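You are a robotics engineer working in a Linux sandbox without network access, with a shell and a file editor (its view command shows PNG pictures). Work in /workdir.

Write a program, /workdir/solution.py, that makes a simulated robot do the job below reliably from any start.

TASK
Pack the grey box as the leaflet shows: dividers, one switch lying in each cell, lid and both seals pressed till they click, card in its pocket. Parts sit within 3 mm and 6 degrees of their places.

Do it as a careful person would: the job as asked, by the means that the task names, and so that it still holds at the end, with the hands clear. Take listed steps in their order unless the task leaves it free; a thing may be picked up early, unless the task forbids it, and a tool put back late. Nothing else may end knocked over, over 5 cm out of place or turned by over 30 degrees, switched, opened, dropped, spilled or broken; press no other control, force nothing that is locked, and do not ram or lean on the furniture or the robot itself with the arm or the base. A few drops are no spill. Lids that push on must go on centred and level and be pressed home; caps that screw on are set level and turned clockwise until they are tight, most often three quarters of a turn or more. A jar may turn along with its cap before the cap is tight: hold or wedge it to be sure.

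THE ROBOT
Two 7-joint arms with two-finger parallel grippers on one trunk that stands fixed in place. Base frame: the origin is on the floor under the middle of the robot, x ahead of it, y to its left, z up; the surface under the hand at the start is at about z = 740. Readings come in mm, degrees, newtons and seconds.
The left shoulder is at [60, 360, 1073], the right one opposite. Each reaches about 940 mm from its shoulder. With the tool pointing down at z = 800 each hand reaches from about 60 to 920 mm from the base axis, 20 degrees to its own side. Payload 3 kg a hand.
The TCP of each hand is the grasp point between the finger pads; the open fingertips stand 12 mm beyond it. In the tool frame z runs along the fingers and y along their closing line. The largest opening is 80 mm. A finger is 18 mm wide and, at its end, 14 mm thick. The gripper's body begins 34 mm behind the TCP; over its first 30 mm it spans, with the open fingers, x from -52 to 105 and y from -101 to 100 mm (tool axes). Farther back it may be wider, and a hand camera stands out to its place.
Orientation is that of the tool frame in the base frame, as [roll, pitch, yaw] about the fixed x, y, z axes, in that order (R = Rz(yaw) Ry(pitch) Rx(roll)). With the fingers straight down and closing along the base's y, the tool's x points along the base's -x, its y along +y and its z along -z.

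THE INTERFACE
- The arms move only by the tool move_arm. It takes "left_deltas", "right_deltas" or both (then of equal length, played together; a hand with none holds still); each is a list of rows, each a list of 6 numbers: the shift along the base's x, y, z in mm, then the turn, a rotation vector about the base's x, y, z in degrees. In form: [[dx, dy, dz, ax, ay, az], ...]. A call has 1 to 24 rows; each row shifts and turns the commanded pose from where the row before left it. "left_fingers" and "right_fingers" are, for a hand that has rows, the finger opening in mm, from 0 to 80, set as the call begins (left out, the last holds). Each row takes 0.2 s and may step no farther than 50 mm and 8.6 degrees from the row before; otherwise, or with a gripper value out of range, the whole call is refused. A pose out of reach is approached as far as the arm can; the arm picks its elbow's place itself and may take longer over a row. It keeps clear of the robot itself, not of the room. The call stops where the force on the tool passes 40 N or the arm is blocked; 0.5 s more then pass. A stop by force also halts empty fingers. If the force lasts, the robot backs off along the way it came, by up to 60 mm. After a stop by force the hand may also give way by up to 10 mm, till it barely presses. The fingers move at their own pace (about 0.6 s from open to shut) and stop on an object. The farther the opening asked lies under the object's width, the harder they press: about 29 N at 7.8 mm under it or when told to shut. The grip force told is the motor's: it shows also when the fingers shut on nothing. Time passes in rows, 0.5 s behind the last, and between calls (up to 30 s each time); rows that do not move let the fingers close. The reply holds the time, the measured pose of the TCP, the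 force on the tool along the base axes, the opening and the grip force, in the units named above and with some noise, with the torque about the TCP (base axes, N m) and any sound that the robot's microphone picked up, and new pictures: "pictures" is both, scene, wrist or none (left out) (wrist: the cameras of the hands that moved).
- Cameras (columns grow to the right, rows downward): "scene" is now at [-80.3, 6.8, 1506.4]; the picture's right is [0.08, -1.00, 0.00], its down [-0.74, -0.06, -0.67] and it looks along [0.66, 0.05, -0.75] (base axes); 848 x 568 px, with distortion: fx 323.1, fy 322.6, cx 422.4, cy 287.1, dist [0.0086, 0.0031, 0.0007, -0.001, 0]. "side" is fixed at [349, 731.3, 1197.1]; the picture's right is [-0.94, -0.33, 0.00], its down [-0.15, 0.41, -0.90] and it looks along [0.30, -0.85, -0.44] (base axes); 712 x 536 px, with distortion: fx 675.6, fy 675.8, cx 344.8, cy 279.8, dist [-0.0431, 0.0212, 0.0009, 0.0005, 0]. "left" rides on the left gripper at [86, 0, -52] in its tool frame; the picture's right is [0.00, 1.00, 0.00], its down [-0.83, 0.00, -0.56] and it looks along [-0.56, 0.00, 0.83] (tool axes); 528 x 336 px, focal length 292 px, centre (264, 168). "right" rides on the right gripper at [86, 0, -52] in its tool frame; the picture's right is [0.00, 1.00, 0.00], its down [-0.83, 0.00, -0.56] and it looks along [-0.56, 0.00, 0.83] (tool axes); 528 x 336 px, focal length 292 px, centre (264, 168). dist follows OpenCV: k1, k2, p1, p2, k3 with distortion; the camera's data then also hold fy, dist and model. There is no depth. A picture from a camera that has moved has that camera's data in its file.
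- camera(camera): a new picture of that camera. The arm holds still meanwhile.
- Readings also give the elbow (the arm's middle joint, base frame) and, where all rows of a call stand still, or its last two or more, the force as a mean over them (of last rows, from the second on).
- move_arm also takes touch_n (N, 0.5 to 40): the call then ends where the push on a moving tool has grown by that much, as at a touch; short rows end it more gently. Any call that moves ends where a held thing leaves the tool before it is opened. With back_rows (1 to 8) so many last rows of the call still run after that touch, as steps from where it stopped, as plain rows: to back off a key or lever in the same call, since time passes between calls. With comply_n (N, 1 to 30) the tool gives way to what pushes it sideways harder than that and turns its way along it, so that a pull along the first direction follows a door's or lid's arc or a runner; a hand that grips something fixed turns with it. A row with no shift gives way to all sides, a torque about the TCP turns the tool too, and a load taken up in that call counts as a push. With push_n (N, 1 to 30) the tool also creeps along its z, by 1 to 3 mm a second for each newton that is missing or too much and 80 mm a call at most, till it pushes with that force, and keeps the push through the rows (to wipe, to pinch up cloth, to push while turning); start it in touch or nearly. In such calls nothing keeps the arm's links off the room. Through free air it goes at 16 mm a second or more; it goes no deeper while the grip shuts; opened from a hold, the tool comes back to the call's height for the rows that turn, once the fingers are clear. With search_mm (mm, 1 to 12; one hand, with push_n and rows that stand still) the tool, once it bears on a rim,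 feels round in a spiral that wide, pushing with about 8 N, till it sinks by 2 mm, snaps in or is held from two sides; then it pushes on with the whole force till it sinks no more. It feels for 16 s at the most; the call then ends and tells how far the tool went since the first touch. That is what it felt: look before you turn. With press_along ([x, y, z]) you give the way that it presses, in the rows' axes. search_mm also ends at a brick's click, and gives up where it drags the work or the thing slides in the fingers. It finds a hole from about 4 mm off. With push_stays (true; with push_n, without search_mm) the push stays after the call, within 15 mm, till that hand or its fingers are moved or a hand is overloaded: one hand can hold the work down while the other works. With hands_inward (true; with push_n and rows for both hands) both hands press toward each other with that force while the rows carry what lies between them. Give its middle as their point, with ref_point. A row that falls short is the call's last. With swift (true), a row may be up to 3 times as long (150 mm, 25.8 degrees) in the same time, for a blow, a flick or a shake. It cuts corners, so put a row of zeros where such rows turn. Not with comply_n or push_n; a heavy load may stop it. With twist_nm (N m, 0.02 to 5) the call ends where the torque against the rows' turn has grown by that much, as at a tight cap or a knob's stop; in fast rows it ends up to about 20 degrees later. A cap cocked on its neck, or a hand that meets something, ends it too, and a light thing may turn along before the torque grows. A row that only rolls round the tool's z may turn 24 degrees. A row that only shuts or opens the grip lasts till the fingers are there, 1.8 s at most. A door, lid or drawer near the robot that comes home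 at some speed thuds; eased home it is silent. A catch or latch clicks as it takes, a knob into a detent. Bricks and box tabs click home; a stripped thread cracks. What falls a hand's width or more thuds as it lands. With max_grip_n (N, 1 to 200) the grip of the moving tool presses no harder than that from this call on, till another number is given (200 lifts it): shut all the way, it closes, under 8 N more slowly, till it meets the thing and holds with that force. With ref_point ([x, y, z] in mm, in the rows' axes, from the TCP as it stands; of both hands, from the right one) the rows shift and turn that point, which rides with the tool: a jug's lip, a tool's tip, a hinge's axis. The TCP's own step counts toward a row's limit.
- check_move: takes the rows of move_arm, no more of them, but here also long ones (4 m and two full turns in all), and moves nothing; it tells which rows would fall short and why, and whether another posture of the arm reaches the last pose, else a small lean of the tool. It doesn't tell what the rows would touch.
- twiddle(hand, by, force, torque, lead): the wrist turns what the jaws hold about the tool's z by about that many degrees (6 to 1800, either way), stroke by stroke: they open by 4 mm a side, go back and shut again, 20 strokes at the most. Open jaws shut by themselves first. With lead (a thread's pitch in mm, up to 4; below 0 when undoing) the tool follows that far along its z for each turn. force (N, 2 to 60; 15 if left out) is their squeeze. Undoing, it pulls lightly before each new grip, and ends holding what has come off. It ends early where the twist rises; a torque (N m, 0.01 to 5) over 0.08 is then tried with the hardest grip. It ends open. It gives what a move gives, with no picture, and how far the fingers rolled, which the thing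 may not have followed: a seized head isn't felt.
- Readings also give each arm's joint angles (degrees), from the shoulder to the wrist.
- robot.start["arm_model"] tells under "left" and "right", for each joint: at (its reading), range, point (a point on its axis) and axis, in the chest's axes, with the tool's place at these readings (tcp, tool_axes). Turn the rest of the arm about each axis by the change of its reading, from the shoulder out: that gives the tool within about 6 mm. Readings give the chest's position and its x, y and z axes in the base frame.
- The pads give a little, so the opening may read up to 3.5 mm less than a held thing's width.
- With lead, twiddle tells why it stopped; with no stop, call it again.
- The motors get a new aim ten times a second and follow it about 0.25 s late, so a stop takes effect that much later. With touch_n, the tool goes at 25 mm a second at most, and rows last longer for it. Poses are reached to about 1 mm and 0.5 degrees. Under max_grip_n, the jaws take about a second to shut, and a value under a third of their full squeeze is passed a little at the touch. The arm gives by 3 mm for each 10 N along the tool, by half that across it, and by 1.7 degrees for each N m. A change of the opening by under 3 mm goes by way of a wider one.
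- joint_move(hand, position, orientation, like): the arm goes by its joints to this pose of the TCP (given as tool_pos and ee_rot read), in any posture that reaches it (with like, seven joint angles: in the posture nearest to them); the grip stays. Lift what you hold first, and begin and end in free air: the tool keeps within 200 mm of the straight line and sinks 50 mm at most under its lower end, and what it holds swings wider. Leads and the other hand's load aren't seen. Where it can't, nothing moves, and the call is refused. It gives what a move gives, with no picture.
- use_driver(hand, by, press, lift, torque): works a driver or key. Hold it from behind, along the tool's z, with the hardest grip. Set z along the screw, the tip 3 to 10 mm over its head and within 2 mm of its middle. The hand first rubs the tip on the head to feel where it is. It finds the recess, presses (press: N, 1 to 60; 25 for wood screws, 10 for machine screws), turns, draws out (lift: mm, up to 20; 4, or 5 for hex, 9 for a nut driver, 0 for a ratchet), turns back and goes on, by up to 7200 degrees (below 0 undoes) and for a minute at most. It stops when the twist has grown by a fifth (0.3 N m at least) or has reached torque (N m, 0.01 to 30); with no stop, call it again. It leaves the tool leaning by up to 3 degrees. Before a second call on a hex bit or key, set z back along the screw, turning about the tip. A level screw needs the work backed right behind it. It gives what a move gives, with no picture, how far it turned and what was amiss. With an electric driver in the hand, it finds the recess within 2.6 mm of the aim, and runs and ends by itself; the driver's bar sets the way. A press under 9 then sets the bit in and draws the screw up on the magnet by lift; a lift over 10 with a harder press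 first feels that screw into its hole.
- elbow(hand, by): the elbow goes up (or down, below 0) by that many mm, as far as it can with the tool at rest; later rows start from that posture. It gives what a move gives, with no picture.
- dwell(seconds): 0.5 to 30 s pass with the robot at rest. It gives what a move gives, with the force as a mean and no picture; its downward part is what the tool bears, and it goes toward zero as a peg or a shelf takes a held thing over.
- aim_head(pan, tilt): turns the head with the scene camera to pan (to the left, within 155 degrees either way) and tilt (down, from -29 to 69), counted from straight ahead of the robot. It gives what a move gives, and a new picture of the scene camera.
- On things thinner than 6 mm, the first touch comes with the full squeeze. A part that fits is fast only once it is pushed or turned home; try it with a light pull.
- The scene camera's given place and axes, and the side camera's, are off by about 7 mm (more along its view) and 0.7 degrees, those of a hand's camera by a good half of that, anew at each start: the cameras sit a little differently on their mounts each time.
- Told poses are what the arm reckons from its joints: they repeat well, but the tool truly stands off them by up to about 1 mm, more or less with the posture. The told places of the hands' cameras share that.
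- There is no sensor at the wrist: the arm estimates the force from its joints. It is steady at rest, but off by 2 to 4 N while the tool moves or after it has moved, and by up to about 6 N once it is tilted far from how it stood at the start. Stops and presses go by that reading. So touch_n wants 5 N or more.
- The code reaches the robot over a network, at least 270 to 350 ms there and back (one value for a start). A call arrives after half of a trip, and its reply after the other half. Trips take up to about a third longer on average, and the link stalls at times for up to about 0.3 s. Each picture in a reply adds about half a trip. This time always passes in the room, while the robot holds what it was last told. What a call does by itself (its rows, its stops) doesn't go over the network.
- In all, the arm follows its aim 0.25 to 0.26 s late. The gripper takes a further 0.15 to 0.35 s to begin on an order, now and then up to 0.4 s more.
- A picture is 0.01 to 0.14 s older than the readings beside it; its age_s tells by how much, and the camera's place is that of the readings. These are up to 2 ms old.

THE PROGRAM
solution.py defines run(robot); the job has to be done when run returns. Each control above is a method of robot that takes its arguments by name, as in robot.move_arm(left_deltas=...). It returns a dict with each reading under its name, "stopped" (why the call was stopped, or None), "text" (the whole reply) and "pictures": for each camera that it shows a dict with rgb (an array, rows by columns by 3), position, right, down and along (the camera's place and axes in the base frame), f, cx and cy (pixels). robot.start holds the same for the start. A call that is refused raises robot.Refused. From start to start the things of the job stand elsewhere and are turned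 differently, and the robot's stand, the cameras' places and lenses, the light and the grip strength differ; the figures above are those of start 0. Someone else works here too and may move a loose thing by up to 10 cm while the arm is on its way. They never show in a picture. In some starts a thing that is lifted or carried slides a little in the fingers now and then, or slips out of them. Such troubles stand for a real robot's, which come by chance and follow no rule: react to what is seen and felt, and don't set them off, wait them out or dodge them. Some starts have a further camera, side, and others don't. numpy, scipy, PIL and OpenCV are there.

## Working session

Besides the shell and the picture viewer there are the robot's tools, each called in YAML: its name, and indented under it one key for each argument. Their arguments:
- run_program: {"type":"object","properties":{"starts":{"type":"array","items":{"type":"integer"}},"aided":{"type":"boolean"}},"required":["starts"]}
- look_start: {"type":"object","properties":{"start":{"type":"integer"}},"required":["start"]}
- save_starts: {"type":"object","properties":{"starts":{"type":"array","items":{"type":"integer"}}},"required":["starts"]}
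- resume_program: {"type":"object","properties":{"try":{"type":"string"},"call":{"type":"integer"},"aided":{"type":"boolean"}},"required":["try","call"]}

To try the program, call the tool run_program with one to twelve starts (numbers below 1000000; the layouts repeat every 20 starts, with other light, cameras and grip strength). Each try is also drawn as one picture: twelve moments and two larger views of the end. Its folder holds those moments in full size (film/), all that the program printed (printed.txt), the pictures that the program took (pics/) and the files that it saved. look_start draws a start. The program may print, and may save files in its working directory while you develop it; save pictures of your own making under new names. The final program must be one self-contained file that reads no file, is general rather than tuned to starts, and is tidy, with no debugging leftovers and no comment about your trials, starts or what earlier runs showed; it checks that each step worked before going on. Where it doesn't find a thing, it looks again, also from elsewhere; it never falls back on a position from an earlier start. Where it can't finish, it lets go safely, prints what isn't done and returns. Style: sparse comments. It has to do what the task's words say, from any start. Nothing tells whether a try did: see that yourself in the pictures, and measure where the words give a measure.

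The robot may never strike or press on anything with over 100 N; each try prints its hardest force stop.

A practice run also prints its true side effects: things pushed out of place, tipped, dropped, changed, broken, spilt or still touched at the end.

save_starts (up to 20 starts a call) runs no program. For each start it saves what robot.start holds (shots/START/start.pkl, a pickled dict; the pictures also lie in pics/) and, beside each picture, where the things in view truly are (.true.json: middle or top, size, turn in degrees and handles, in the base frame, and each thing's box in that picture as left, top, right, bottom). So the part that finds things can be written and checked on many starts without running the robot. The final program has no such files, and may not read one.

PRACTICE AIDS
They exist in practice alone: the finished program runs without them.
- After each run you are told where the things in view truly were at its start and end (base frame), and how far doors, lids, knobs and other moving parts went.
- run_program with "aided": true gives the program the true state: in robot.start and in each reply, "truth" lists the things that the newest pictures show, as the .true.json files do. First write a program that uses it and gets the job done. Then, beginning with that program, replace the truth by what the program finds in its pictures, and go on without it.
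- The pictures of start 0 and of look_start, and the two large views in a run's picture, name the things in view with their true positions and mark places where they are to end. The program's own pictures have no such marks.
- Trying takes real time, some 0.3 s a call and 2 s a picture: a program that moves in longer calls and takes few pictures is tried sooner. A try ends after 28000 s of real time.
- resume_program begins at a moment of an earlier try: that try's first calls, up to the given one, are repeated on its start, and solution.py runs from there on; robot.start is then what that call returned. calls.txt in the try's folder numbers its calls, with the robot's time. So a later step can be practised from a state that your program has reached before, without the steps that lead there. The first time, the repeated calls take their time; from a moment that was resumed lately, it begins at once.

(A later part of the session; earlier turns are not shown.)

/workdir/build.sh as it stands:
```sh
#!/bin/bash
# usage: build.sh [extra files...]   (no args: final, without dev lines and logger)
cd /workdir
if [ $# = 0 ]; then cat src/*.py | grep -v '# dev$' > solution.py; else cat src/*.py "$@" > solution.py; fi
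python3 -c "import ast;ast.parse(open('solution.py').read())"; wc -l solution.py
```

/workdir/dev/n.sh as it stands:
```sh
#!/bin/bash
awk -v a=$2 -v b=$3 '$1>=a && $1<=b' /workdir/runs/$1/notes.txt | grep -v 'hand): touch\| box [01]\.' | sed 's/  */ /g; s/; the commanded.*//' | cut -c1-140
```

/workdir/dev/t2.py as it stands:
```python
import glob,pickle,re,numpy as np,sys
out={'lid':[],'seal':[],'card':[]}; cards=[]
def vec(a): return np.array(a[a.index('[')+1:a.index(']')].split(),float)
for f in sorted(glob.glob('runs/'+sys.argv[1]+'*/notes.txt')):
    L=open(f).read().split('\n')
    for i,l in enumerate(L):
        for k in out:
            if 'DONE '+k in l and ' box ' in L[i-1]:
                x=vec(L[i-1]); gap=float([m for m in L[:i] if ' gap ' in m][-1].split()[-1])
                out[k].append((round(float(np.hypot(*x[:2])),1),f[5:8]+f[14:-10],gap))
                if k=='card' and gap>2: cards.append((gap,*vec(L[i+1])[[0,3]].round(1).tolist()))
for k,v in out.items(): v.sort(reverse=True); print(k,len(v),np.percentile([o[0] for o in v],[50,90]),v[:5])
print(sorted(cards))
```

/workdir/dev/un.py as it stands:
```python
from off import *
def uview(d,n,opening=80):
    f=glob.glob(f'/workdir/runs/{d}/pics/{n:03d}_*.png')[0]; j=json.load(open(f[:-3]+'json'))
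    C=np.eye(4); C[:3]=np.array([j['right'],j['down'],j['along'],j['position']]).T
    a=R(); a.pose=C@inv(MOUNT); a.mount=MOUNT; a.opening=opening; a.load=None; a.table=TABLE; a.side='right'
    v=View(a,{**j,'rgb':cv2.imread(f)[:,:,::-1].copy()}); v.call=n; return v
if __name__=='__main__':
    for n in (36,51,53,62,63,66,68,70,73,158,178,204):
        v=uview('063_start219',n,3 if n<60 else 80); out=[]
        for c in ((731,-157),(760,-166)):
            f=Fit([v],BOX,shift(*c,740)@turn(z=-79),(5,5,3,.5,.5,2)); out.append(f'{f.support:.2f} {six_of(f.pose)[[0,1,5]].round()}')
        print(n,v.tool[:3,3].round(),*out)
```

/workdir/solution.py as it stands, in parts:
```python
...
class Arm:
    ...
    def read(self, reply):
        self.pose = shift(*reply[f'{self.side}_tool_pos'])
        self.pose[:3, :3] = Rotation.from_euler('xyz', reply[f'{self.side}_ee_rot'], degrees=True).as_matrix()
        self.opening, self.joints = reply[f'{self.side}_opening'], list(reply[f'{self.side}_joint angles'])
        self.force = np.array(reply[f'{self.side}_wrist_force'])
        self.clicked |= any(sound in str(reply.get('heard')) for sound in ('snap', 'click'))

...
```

run_program:
  starts: [161,164,165,169,175,177,178,199]
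  aided: true

```text
start 161: the program ran to its end; ended at 783 s after 359 calls; force stops 0; side effects: none; picture: runs/074_start161/film.png
truly, at the start (base frame, mm): grey returnable box middle [640.0, -78.0, 760.0], turned -87.0 degrees; short divider middle [469.0, -148.0, 759.0], turned -90.0 degrees; short divider middle [435.0, -148.0, 759.0], turned -90.0 degrees; long divider middle [503.0, -148.0, 759.0], turned -90.0 degrees; finished switch middle [572.0, 214.0, 751.0], turned -14.0 degrees; finished switch middle [569.0, 117.0, 751.0], turned -1.0 degrees; finished switch middle [784.0, 256.0, 751.0], turned -28.0 degrees; finished switch middle [653.0, 142.0, 751.0], turned -9.0 degrees; finished switch middle [679.0, 241.0, 751.0], turned 110.0 degrees; finished switch middle [739.0, 159.0, 751.0], turned -117.0 degrees; pink kanban card middle [400.0, -148.0, 768.0], turned -90.0 degrees; yellow box lid middle [444.0, 130.0, 753.0], turned -84.0 degrees; red push seal middle [619.0, -270.0, 752.0], turned -5.0 degrees; red push seal middle [529.0, -92.0, 752.0], turned -40.0 degrees; white glide track middle [638.0, 323.0, 759.0], turned -90.0 degrees; grey pipe rail middle [636.0, 400.0, 760.0], turned 0.0 degrees
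truly, at the end (base frame, mm): grey returnable box middle [639.0, -76.0, 760.0], turned -85.0 degrees; short divider middle [648.0, -108.0, 760.0], turned -176.0 degrees; short divider middle [643.0, -44.0, 760.0], turned -175.0 degrees; long divider middle [645.0, -76.0, 760.0], turned -85.0 degrees; finished switch middle [669.0, -9.0, 755.0], turned -83.0 degrees; finished switch middle [678.0, -137.0, 755.0], turned -83.0 degrees; finished switch middle [674.0, -73.0, 755.0], turned -85.0 degrees; finished switch middle [611.0, -14.0, 755.0], turned -85.0 degrees; finished switch middle [622.0, -143.0, 755.0], turned -84.0 degrees; finished switch middle [617.0, -78.0, 755.0], turned -85.0 degrees; pink kanban card middle [581.0, -81.0, 769.0], turned -85.0 degrees; yellow box lid middle [645.0, -76.0, 786.0], turned -85.0 degrees; red push seal middle [636.0, 34.0, 778.0], turned 29.0 degrees; red push seal middle [654.0, -185.0, 778.0], turned 85.0 degrees; short blue post middle [482.0, 472.0, 775.0], turned -90.0 degrees; short blue post middle [482.0, 648.0, 775.0], turned -90.0 degrees
truly, parts that move: first cover tip slides from 0 (shut) to 4 (open) mm: 0 at the start, 0 to 0 on the way, 0 at the end; second cover tip slides from 0 (shut) to 4 (open) mm: 0 at the start, 0 to 0 on the way, 0 at the end; fourth cover tip slides from 0 (shut) to 4 (open) mm: 0 at the start, 0 to 0 on the way, 0 at the end
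39 a divider may have swung in the fingers, where th; 157 a part slipped out of the fingers; 158 stopped in row 1 (right hand): the held thing le
cpu 93 s, calls 360

start 164: the program ran to its end; ended at 695 s after 312 calls; force stops 0; side effects: none; picture: runs/074_start164/film.png
truly, at the start (base frame, mm): grey returnable box middle [509.0, -107.0, 760.0], turned -89.0 degrees; short divider middle [369.0, -198.0, 759.0], turned -90.0 degrees; short divider middle [335.0, -198.0, 759.0], turned -90.0 degrees; long divider middle [403.0, -198.0, 759.0], turned -90.0 degrees; finished switch middle [645.0, 93.0, 751.0], turned -169.0 degrees; finished switch middle [488.0, 83.0, 751.0], turned -22.0 degrees; finished switch middle [529.0, 173.0, 751.0], turned 87.0 degrees; finished switch middle [572.0, 74.0, 751.0], turned 3.0 degrees; finished switch middle [720.0, 196.0, 751.0], turned 83.0 degrees; finished switch middle [645.0, -47.0, 751.0], turned 105.0 degrees; pink kanban card middle [300.0, -198.0, 768.0], turned -90.0 degrees; yellow box lid middle [341.0, 54.0, 753.0], turned -90.0 degrees; red push seal middle [400.0, -327.0, 752.0], turned 22.0 degrees; red push seal middle [525.0, -339.0, 752.0], turned 35.0 degrees; second cover tip middle [540.0, -514.0, 758.0], slid to 0.0 (shut 0.0, open 4.0); black switch cover middle [554.0, -516.0, 748.0], turned -9.0 degrees
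truly, at the end (base frame, mm): grey returnable box middle [505.0, -107.0, 760.0], turned -89.0 degrees; short divider middle [511.0, -139.0, 760.0], turned 1.0 degrees; short divider middle [510.0, -75.0, 760.0], turned 1.0 degrees; long divider middle [510.0, -108.0, 760.0], turned -89.0 degrees; finished switch middle [541.0, -171.0, 755.0], turned -89.0 degrees; finished switch middle [539.0, -106.0, 755.0], turned -89.0 degrees; finished switch middle [482.0, -108.0, 755.0], turned -88.0 degrees; finished switch middle [537.0, -44.0, 755.0], turned -89.0 degrees; finished switch middle [481.0, -43.0, 755.0], turned -89.0 degrees; finished switch middle [484.0, -172.0, 755.0], turned -89.0 degrees; pink kanban card middle [446.0, -108.0, 769.0], turned -89.0 degrees; yellow box lid middle [510.0, -107.0, 786.0], turned -89.0 degrees; red push seal middle [508.0, 3.0, 778.0], turned 83.0 degrees; red push seal middle [513.0, -217.0, 778.0], turned -173.0 degrees; first cover tip middle [540.0, -578.0, 758.0], slid to 0.0 (shut 0.0, open 4.0); second cover tip middle [540.0, -514.0, 758.0], slid to 0.0 (shut 0.0, open 4.0)
truly, parts that move: second cover tip slides from 0 (shut) to 4 (open) mm: 0 at the start, 0 to 0 on the way, 0 at the end; fourth cover tip slides from 0 (shut) to 4 (open) mm: 0 at the start, 0 to 0 on the way, 0 at the end; first cover tip slides from 0 (shut) to 4 (open) mm: 0 at the start, 0 to 0 on the way, 0 at the end

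cpu 61 s, calls 313

start 165: the program ran to its end; ended at 826 s after 366 calls; force stops 0; side effects: none; picture: runs/074_start165/film.png
truly, at the start (base frame, mm): grey returnable box middle [664.0, 45.0, 760.0], turned -87.0 degrees; short divider middle [519.0, -48.0, 759.0], turned -90.0 degrees; short divider middle [485.0, -48.0, 759.0], turned -90.0 degrees; long divider middle [553.0, -48.0, 759.0], turned -90.0 degrees; finished switch middle [622.0, 294.0, 751.0], turned -8.0 degrees; finished switch middle [651.0, 216.0, 751.0], turned 5.0 degrees; finished switch middle [662.0, 356.0, 751.0], turned -177.0 degrees; finished switch middle [803.0, 343.0, 751.0], turned 156.0 degrees; finished switch middle [745.0, 231.0, 751.0], turned 111.0 degrees; finished switch middle [804.0, -74.0, 751.0], turned 36.0 degrees; pink kanban card middle [450.0, -48.0, 768.0], turned -90.0 degrees; yellow box lid middle [495.0, 209.0, 753.0], turned -93.0 degrees; red push seal middle [638.0, -169.0, 752.0], turned -135.0 degrees; red push seal middle [747.0, -114.0, 752.0], turned -158.0 degrees; steel pipe clip middle [460.0, 428.0, 753.0], turned -97.0 degrees; small yellow bin middle [538.0, 428.0, 761.0], turned 3.0 degrees
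truly, at the end (base frame, mm): grey returnable box middle [665.0, 45.0, 760.0], turned -86.0 degrees; short divider middle [669.0, 77.0, 760.0], turned 4.0 degrees; short divider middle [673.0, 13.0, 760.0], turned -176.0 degrees; long divider middle [671.0, 45.0, 760.0], turned -86.0 degrees; finished switch middle [698.0, 47.0, 755.0], turned -85.0 degrees; finished switch middle [694.0, 111.0, 755.0], turned -85.0 degrees; finished switch middle [704.0, -17.0, 755.0], turned -84.0 degrees; finished switch middle [643.0, 43.0, 755.0], turned -86.0 degrees; finished switch middle [638.0, 108.0, 755.0], turned -86.0 degrees; finished switch middle [648.0, -22.0, 755.0], turned -87.0 degrees; pink kanban card middle [607.0, 40.0, 769.0], turned -86.0 degrees; yellow box lid middle [671.0, 45.0, 786.0], turned -86.0 degrees; red push seal middle [678.0, -65.0, 778.0], turned 19.0 degrees; red push seal middle [664.0, 155.0, 778.0], turned 175.0 degrees; long cream post middle [532.0, 510.0, 787.0], turned -90.0 degrees; short blue post middle [532.0, 572.0, 775.0], turned -90.0 degrees
truly, parts that move: first cover tip slides from 0 (shut) to 4 (open) mm: 0 at the start, 0 to 0 on the way, 0 at the end; second cover tip slides from 0 (shut) to 4 (open) mm: 0 at the start, 0 to 0 on the way, 0 at the end
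175 the fingers missed a switch
cpu 102 s, calls 367

start 169: the program ran to its end; ended at 761 s after 342 calls; force stops 0; side effects: none; picture: runs/074_start169/film.png
truly, at the start (base frame, mm): grey returnable box middle [714.0, -46.0, 760.0], turned -90.0 degrees; short divider middle [569.0, -148.0, 759.0], turned -90.0 degrees; short divider middle [535.0, -148.0, 759.0], turned -90.0 degrees; long divider middle [603.0, -148.0, 759.0], turned -90.0 degrees; finished switch middle [664.0, 240.0, 751.0], turned -6.0 degrees; finished switch middle [833.0, 118.0, 751.0], turned 20.0 degrees; finished switch middle [825.0, 193.0, 751.0], turned 25.0 degrees; finished switch middle [739.0, 224.0, 751.0], turned 33.0 degrees; finished switch middle [732.0, 153.0, 751.0], turned -2.0 degrees; finished switch middle [827.0, -18.0, 751.0], turned -85.0 degrees; pink kanban card middle [500.0, -148.0, 768.0], turned -90.0 degrees; yellow box lid middle [544.0, 126.0, 753.0], turned -89.0 degrees; red push seal middle [521.0, -291.0, 752.0], turned -174.0 degrees; red push seal middle [857.0, -76.0, 752.0], turned 116.0 degrees; small yellow bin middle [588.0, 328.0, 761.0], turned 3.0 degrees; steel pipe clip middle [510.0, 328.0, 753.0], turned -97.0 degrees
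truly, at the end (base frame, mm): grey returnable box middle [713.0, -46.0, 760.0], turned -90.0 degrees; short divider middle [719.0, -14.0, 760.0], turned 180.0 degrees; short divider middle [719.0, -78.0, 760.0], turned 180.0 degrees; long divider middle [719.0, -46.0, 760.0], turned -90.0 degrees; finished switch middle [747.0, 18.0, 755.0], turned -90.0 degrees; finished switch middle [747.0, -110.0, 755.0], turned -90.0 degrees; finished switch middle [690.0, -110.0, 755.0], turned -89.0 degrees; finished switch middle [690.0, -46.0, 755.0], turned -90.0 degrees; finished switch middle [691.0, 18.0, 755.0], turned -90.0 degrees; finished switch middle [747.0, -46.0, 755.0], turned -90.0 degrees; pink kanban card middle [654.0, -46.0, 769.0], turned -90.0 degrees; yellow box lid middle [719.0, -46.0, 786.0], turned -90.0 degrees; red push seal middle [719.0, -156.0, 778.0], turned -23.0 degrees; red push seal middle [719.0, 64.0, 778.0], turned 114.0 degrees; green sign middle [506.0, 560.0, 766.0], turned -90.0 degrees; short blue post middle [582.0, 472.0, 775.0], turned -90.0 degrees
truly, parts that move: first cover tip slides from 0 (shut) to 4 (open) mm: 0 at the start, 0 to 0 on the way, 0 at the end
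96 a switch is not where it was
cpu 103 s, calls 343

start 175: the program ran to its end; ended at 721 s after 329 calls; force stops 0; side effects: none; picture: runs/074_start175/film.png
truly, at the start (base frame, mm): grey returnable box middle [609.0, -39.0, 760.0], turned -88.0 degrees; short divider middle [469.0, -148.0, 759.0], turned -90.0 degrees; short divider middle [435.0, -148.0, 759.0], turned -90.0 degrees; long divider middle [503.0, -148.0, 759.0], turned -90.0 degrees; finished switch middle [595.0, 221.0, 751.0], turned 19.0 degrees; finished switch middle [887.0, 221.0, 751.0], turned -24.0 degrees; finished switch middle [634.0, 128.0, 751.0], turned -20.0 degrees; finished switch middle [722.0, -3.0, 751.0], turned 69.0 degrees; finished switch middle [761.0, 248.0, 751.0], turned 74.0 degrees; finished switch middle [716.0, 134.0, 751.0], turned 19.0 degrees; pink kanban card middle [400.0, -148.0, 768.0], turned -90.0 degrees; yellow box lid middle [451.0, 100.0, 753.0], turned -87.0 degrees; red push seal middle [746.0, -78.0, 752.0], turned -49.0 degrees; red push seal middle [649.0, -261.0, 752.0], turned -176.0 degrees; small yellow bin middle [488.0, 328.0, 761.0], turned 3.0 degrees; white glide track middle [638.0, 323.0, 759.0], turned -90.0 degrees
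truly, at the end (base frame, mm): grey returnable box middle [610.0, -39.0, 760.0], turned -89.0 degrees; short divider middle [615.0, -7.0, 760.0], turned -179.0 degrees; short divider middle [616.0, -71.0, 760.0], turned -179.0 degrees; long divider middle [615.0, -39.0, 760.0], turned -89.0 degrees; finished switch middle [644.0, -39.0, 755.0], turned -88.0 degrees; finished switch middle [588.0, -105.0, 755.0], turned -89.0 degrees; finished switch middle [642.0, 25.0, 755.0], turned -89.0 degrees; finished switch middle [587.0, -41.0, 755.0], turned -89.0 degrees; finished switch middle [585.0, 24.0, 755.0], turned -89.0 degrees; finished switch middle [644.0, -104.0, 755.0], turned -88.0 degrees; pink kanban card middle [551.0, -40.0, 769.0], turned -89.0 degrees; yellow box lid middle [615.0, -39.0, 786.0], turned -89.0 degrees; red push seal middle [614.0, 71.0, 778.0], turned -17.0 degrees; red push seal middle [617.0, -149.0, 778.0], turned -85.0 degrees; short blue post middle [482.0, 472.0, 775.0], turned -90.0 degrees; short blue post middle [482.0, 648.0, 775.0], turned -90.0 degrees
truly, parts that move: first cover tip slides from 0 (shut) to 4 (open) mm: 0 at the start, 0 to 0 on the way, 0 at the end

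cpu 79 s, calls 330

start 177: the program ran to its end; ended at 754 s after 331 calls; force stops 0; side effects: none; picture: runs/074_start177/film.png
truly, at the start (base frame, mm): grey returnable box middle [664.0, -46.0, 760.0], turned -90.0 degrees; short divider middle [519.0, -148.0, 759.0], turned -90.0 degrees; short divider middle [485.0, -148.0, 759.0], turned -90.0 degrees; long divider middle [553.0, -148.0, 759.0], turned -90.0 degrees; finished switch middle [616.0, 223.0, 751.0], turned 94.0 degrees; finished switch middle [795.0, -91.0, 751.0], turned -154.0 degrees; finished switch middle [680.0, 191.0, 751.0], turned 0.0 degrees; finished switch middle [661.0, 116.0, 751.0], turned -157.0 degrees; finished switch middle [799.0, 227.0, 751.0], turned 172.0 degrees; finished switch middle [796.0, 78.0, 751.0], turned 21.0 degrees; pink kanban card middle [450.0, -148.0, 768.0], turned -90.0 degrees; yellow box lid middle [504.0, 122.0, 753.0], turned -88.0 degrees; red push seal middle [682.0, -267.0, 752.0], turned -42.0 degrees; red push seal middle [461.0, -47.0, 752.0], turned -99.0 degrees; steel pipe clip middle [460.0, 328.0, 753.0], turned -97.0 degrees; small yellow bin middle [538.0, 328.0, 761.0], turned 3.0 degrees
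truly, at the end (base frame, mm): grey returnable box middle [664.0, -43.0, 760.0], turned -88.0 degrees; short divider middle [669.0, -11.0, 760.0], turned -178.0 degrees; short divider middle [671.0, -75.0, 760.0], turned -178.0 degrees; long divider middle [669.0, -43.0, 760.0], turned -88.0 degrees; finished switch middle [642.0, -44.0, 755.0], turned -88.0 degrees; finished switch middle [700.0, -107.0, 755.0], turned -87.0 degrees; finished switch middle [697.0, 23.0, 755.0], turned -88.0 degrees; finished switch middle [698.0, -42.0, 755.0], turned -88.0 degrees; finished switch middle [640.0, 21.0, 755.0], turned -88.0 degrees; finished switch middle [643.0, -108.0, 755.0], turned -88.0 degrees; pink kanban card middle [605.0, -45.0, 769.0], turned -88.0 degrees; yellow box lid middle [670.0, -42.0, 786.0], turned -88.0 degrees; red push seal middle [673.0, -152.0, 778.0], turned -13.0 degrees; red push seal middle [666.0, 67.0, 778.0], turned -128.0 degrees; green sign middle [456.0, 560.0, 766.0], turned -90.0 degrees; short blue post middle [532.0, 472.0, 775.0], turned -90.0 degrees
truly, parts that move: first cover tip slides from 0 (shut) to 4 (open) mm: 0 at the start, 0 to 0 on the way, 0 at the end
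129 the fingers missed a switch
cpu 83 s, calls 332

start 178: the program ran to its end; ended at 912 s after 381 calls; force stops 0; side effects: none; picture: runs/074_start178/film.png
truly, at the start (base frame, mm): grey returnable box middle [514.0, -146.0, 760.0], turned -90.0 degrees; short divider middle [369.0, -248.0, 759.0], turned -90.0 degrees; short divider middle [335.0, -248.0, 759.0], turned -90.0 degrees; long divider middle [403.0, -248.0, 759.0], turned -90.0 degrees; finished switch middle [490.0, 100.0, 751.0], turned -133.0 degrees; finished switch middle [603.0, -330.0, 751.0], turned -179.0 degrees; finished switch middle [606.0, 96.0, 751.0], turned 57.0 degrees; finished switch middle [514.0, 30.0, 751.0], turned -2.0 degrees; finished switch middle [716.0, 118.0, 751.0], turned 80.0 degrees; finished switch middle [631.0, -101.0, 751.0], turned -110.0 degrees; pink kanban card middle [300.0, -248.0, 768.0], turned -90.0 degrees; yellow box lid middle [356.0, 26.0, 753.0], turned -95.0 degrees; red push seal middle [381.0, -131.0, 752.0], turned -175.0 degrees; red push seal middle [480.0, -376.0, 752.0], turned 9.0 degrees; white glide track middle [538.0, 223.0, 759.0], turned -90.0 degrees; second cover tip middle [540.0, -564.0, 758.0], slid to 0.0 (shut 0.0, open 4.0)
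truly, at the end (base frame, mm): grey returnable box middle [511.0, -143.0, 760.0], turned -89.0 degrees; short divider middle [517.0, -111.0, 760.0], turned 1.0 degrees; short divider middle [518.0, -175.0, 760.0], turned -179.0 degrees; long divider middle [517.0, -143.0, 760.0], turned -89.0 degrees; finished switch middle [545.0, -79.0, 755.0], turned -88.0 degrees; finished switch middle [546.0, -209.0, 755.0], turned -89.0 degrees; finished switch middle [488.0, -144.0, 755.0], turned -89.0 degrees; finished switch middle [545.0, -144.0, 755.0], turned -89.0 degrees; finished switch middle [490.0, -209.0, 755.0], turned -89.0 degrees; finished switch middle [487.0, -80.0, 755.0], turned -89.0 degrees; pink kanban card middle [453.0, -144.0, 769.0], turned -89.0 degrees; yellow box lid middle [517.0, -143.0, 786.0], turned -89.0 degrees; red push seal middle [518.0, -253.0, 778.0], turned -81.0 degrees; red push seal middle [516.0, -33.0, 778.0], turned -169.0 degrees; second cover tip middle [540.0, -564.0, 758.0], slid to 0.0 (shut 0.0, open 4.0); short blue post middle [382.0, 548.0, 775.0], turned -90.0 degrees
truly, parts that move: second cover tip slides from 0 (shut) to 4 (open) mm: 0 at the start, 0 to 0 on the way, 0 at the end; fourth cover tip slides from 0 (shut) to 4 (open) mm: 0 at the start, 0 to 0 on the way, 0 at the end
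49 a part slipped out of the fingers
cpu 112 s, calls 382

start 199: the program ran to its end; ended at 690 s after 320 calls; force stops 0; side effects: none; picture: runs/074_start199/film.png
truly, at the start (base frame, mm): grey returnable box middle [725.0, -158.0, 760.0], turned -79.0 degrees; short divider middle [519.0, -248.0, 759.0], turned -90.0 degrees; short divider middle [485.0, -248.0, 759.0], turned -90.0 degrees; long divider middle [553.0, -248.0, 759.0], turned -90.0 degrees; finished switch middle [616.0, 95.0, 751.0], turned -4.0 degrees; finished switch middle [617.0, 15.0, 751.0], turned -2.0 degrees; finished switch middle [694.0, 86.0, 751.0], turned 1.0 degrees; finished switch middle [706.0, 13.0, 751.0], turned -1.0 degrees; finished switch middle [843.0, 179.0, 751.0], turned 94.0 degrees; finished switch middle [780.0, 107.0, 751.0], turned 81.0 degrees; pink kanban card middle [450.0, -248.0, 768.0], turned -90.0 degrees; yellow box lid middle [499.0, 20.0, 753.0], turned -90.0 degrees; red push seal middle [474.0, -134.0, 752.0], turned -110.0 degrees; red push seal middle [639.0, -335.0, 752.0], turned 140.0 degrees; white glide track middle [688.0, 223.0, 759.0], turned -90.0 degrees; long cream post middle [532.0, 310.0, 787.0], turned -90.0 degrees
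truly, at the end (base frame, mm): grey returnable box middle [725.0, -157.0, 760.0], turned -79.0 degrees; short divider middle [737.0, -188.0, 760.0], turned -169.0 degrees; short divider middle [725.0, -125.0, 760.0], turned -169.0 degrees; long divider middle [731.0, -156.0, 760.0], turned -79.0 degrees; finished switch middle [760.0, -150.0, 755.0], turned -78.0 degrees; finished switch middle [746.0, -87.0, 755.0], turned -77.0 degrees; finished switch middle [715.0, -225.0, 755.0], turned -78.0 degrees; finished switch middle [772.0, -213.0, 755.0], turned -77.0 degrees; finished switch middle [703.0, -162.0, 755.0], turned -78.0 degrees; finished switch middle [690.0, -98.0, 755.0], turned -78.0 degrees; pink kanban card middle [668.0, -169.0, 769.0], turned -78.0 degrees; yellow box lid middle [731.0, -156.0, 786.0], turned -79.0 degrees; red push seal middle [709.0, -48.0, 778.0], turned -158.0 degrees; red push seal middle [753.0, -264.0, 778.0], turned -178.0 degrees; short blue post middle [532.0, 548.0, 775.0], turned -90.0 degrees; black pipe saddle middle [460.0, 554.0, 762.0], turned -84.0 degrees
truly, parts that move: second cover tip slides from 0 (shut) to 4 (open) mm: 0 at the start, 0 to 0 on the way, 0 at the end
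100 the fingers missed a switch
cpu 93 s, calls 321
```

```bash
cd /workdir; python3 dev/t2.py 074 | cut -c1-260; python3 dev/score.py 074 | grep switches | sed 's/yaw.*//' | cut -c1-110; for p in "199 100" "177 129" "165 175"; do set -- $p; dev/n.sh 074_start$1 $(($2-6)) $2 | tail -4 | cut -c1-120; done
```

```text
lid 8 [0.9  1.72] [(2.0, '074177', 5.21), (1.6, '074161', 4.7), (1.3, '074199', 4.13), (0.9, '074175', 3.97), (0.9, '074169', 3.5)]
seal 16 [0.3 0.6] [(0.6, '074178', 3.51), (0.6, '074175', 3.81), (0.6, '074165', 6.85), (0.4, '074164', 4.03), (0.4, '074161', 3.85)]
card 8 [0.5 0.7] [(0.7, '074178', 9.19), (0.7, '074175', 3.16), (0.6, '074177', 2.65), (0.6, '074165', 2.91), (0.4, '074169', 2.28)]
[(2.28, 0.1, -3.3), (2.65, 0.3, -3.8), (2.75, 0.3, -3.0), (2.87, 0.0, -4.2), (2.91, 0.4, -3.4), (3.16, 0.1, -3.4), (3.4, 0.2, -3.5), (9.19, 0.5, -4.2)]
  switches x [ 0.2 -0.2  0.1  0.1  0.9  0.1] y [ 1.5 -0.7  0.9 -0.2 -0.5  0.2] 
  switches x [ 0.3 -0.4  0.6  1.9 -0.1  0.3] y [ 0.6 -0.2 -0.8 -1.2 -0.6  0.1] 
  switches x [ 0.3  0.5  0.2  0.5 -0.4  1.3] y [-1.2 -0.7  0.3  0.2 -0.3  0.6] 
  switches x [ 0.3 -0.3 -0.3  0.   0.3  0. ] y [-0.2 -0.2 -0.8 -0.8  0.2 -0.2] 
  switches x [0.6 1.3 0.9 1.6 0.9 1.3] y [-0.3 -0.9 -1.1 -0.8 -1.6 -1.4] 
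  switches x [ 0.2  0.9 -0.5  0.2 -0.5 -0.1] y [ 0.2 -0.5  1.  -0.2  0.5 -1. ] 
  switches x [0.9 2.3 0.6 1.6 1.3 0.9] y [ 0.9 -0.4 -0.8 -0.3  0.1 -0.6] 
  switches x [-0.2 -0.4  0.5 -0.4  0.7 -0.3] y [ 1.4 -0.3 -0.5  1.2 -0.3 -0.8] 
94 track switch 0.89 171 [ 0.36 -0.11 0.03 -0.16 -0.07 0.24]
98 grip 0.00 [ 0.9 -0.9 -1.3]
100 TROUBLE the fingers missed a switch
123 track switch 0.91 171 [-0.2 1.11 -0.03 -0.12 0.01 -0.69]
127 grip 0.00 [-0.5 0.6 0.8]
129 TROUBLE the fingers missed a switch
169 track switch 0.89 171 [ 0.36 1.25 -0.63 -0.13 0.04 0.26]
173 grip 0.00 [ 0.1 -0.3 -2.1]
175 TROUBLE the fingers missed a switch
```

```bash
cd /workdir && for s in 178 175; do grep -B14 -m1 'PLAN lid' runs/074_start$s/notes.txt | grep ADMIT | tail -6 | sed 's/  */ /g; s/.*\[ *//' | awk '{printf "(%s %s) ", $1,$2}'; echo; grep -A22 -m1 'PLAN lid' runs/074_start$s/notes.txt | grep 'press\|box 3\|feel' | sed 's/  */ /g' | cut -c1-90 | head -8; done; ./build.sh; python3 -m pyflakes solution.py 2>&1 | head -3; python3 dev/un.py 2>&1 | head -5; grep -n "note(\|# dev" solution.py | head -3; cp solution.py dev/final_074.py; md5sum solution.py
```

```text
(1.63 0.09) (0.33 -0.6) (0.17 0.59) (0.62 0.8) (-0.17 0.17) (-0.09 -0.08) 
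291 box 3.00 0.84 1229 [ 0.17 0.39 0.02 0.05 -0.02 -0.01]
305 press 7 [ 517. -143.5 797.5] [ 1.4 -2.5 1. ] False
307 press 20 [ 518. -142.1 796.7] [-3.2 -3.9 19.9] False
309 press 27 [ 517.7 -142.4 795.6] [-3.9 -2.5 23.9] True
310 press 4 [ 517.2 -142.9 795.7] [1.6 1.8 3.6] True
314 box 3.00 0.85 747 [ 0.03 0.68 -0.23 0.01 -0.08 0.38]
332 press 7 [515.9 -32.4 803.7] [ 0.3 -1. 1.2] False
(1.27 0.49) (-0.63 -0.01) (-0.7 0.51) (0.16 -0.19) (0.98 0.2) (0.25 -0.49) 
243 box 3.00 0.87 1229 [-0.64 0.34 -0.37 0.01 0.04 -0.11]
257 press 7 [614.1 -38.8 797.5] [-2. -0.1 6.5] False
259 press 20 [614.3 -39.2 797.3] [-4.1 1.4 18.8] False
261 press 27 [614.2 -39.1 796.1] [-4.3 2.5 24.3] True
262 press 4 [613.8 -38.9 796.1] [ 3.1 -3.6 3.2] True
269 box 3.00 0.86 747 [ 0.47 0.17 0.67 -0.02 0.02 0.12]
1873 solution.py
python3.13: No module named pyflakes
36 [ 721. -191.  822.] 0.51 [ 728. -163.  -79.] 0.28 [ 756. -166.  -79.]
51 [ 722. -192.  824.] 0.54 [ 727. -165.  -79.] 0.32 [ 753. -167.  -79.]
53 [ 611. -215.  826.] 0.63 [ 728. -156.  -79.] 0.54 [ 757. -165.  -79.]
62 [ 533. -248.  878.] 0.22 [ 731. -161.  -80.] 0.80 [ 760. -169.  -78.]
63 [ 548. -266.  878.] 0.12 [ 730. -158.  -78.] 0.56 [ 770. -170.  -80.]
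271b8e55299dd7fd8a4d88c0c843759b  solution.py
```

```bash
cd /workdir && md5sum solution.py dev/final_074.py && wc -l solution.py && python3 -c "import ast;ast.parse(open('solution.py').read())" && grep -n "open(\|truth\|note(\|# dev" solution.py | head
```

```text
271b8e55299dd7fd8a4d88c0c843759b  solution.py
271b8e55299dd7fd8a4d88c0c843759b  dev/final_074.py
1873 solution.py
```

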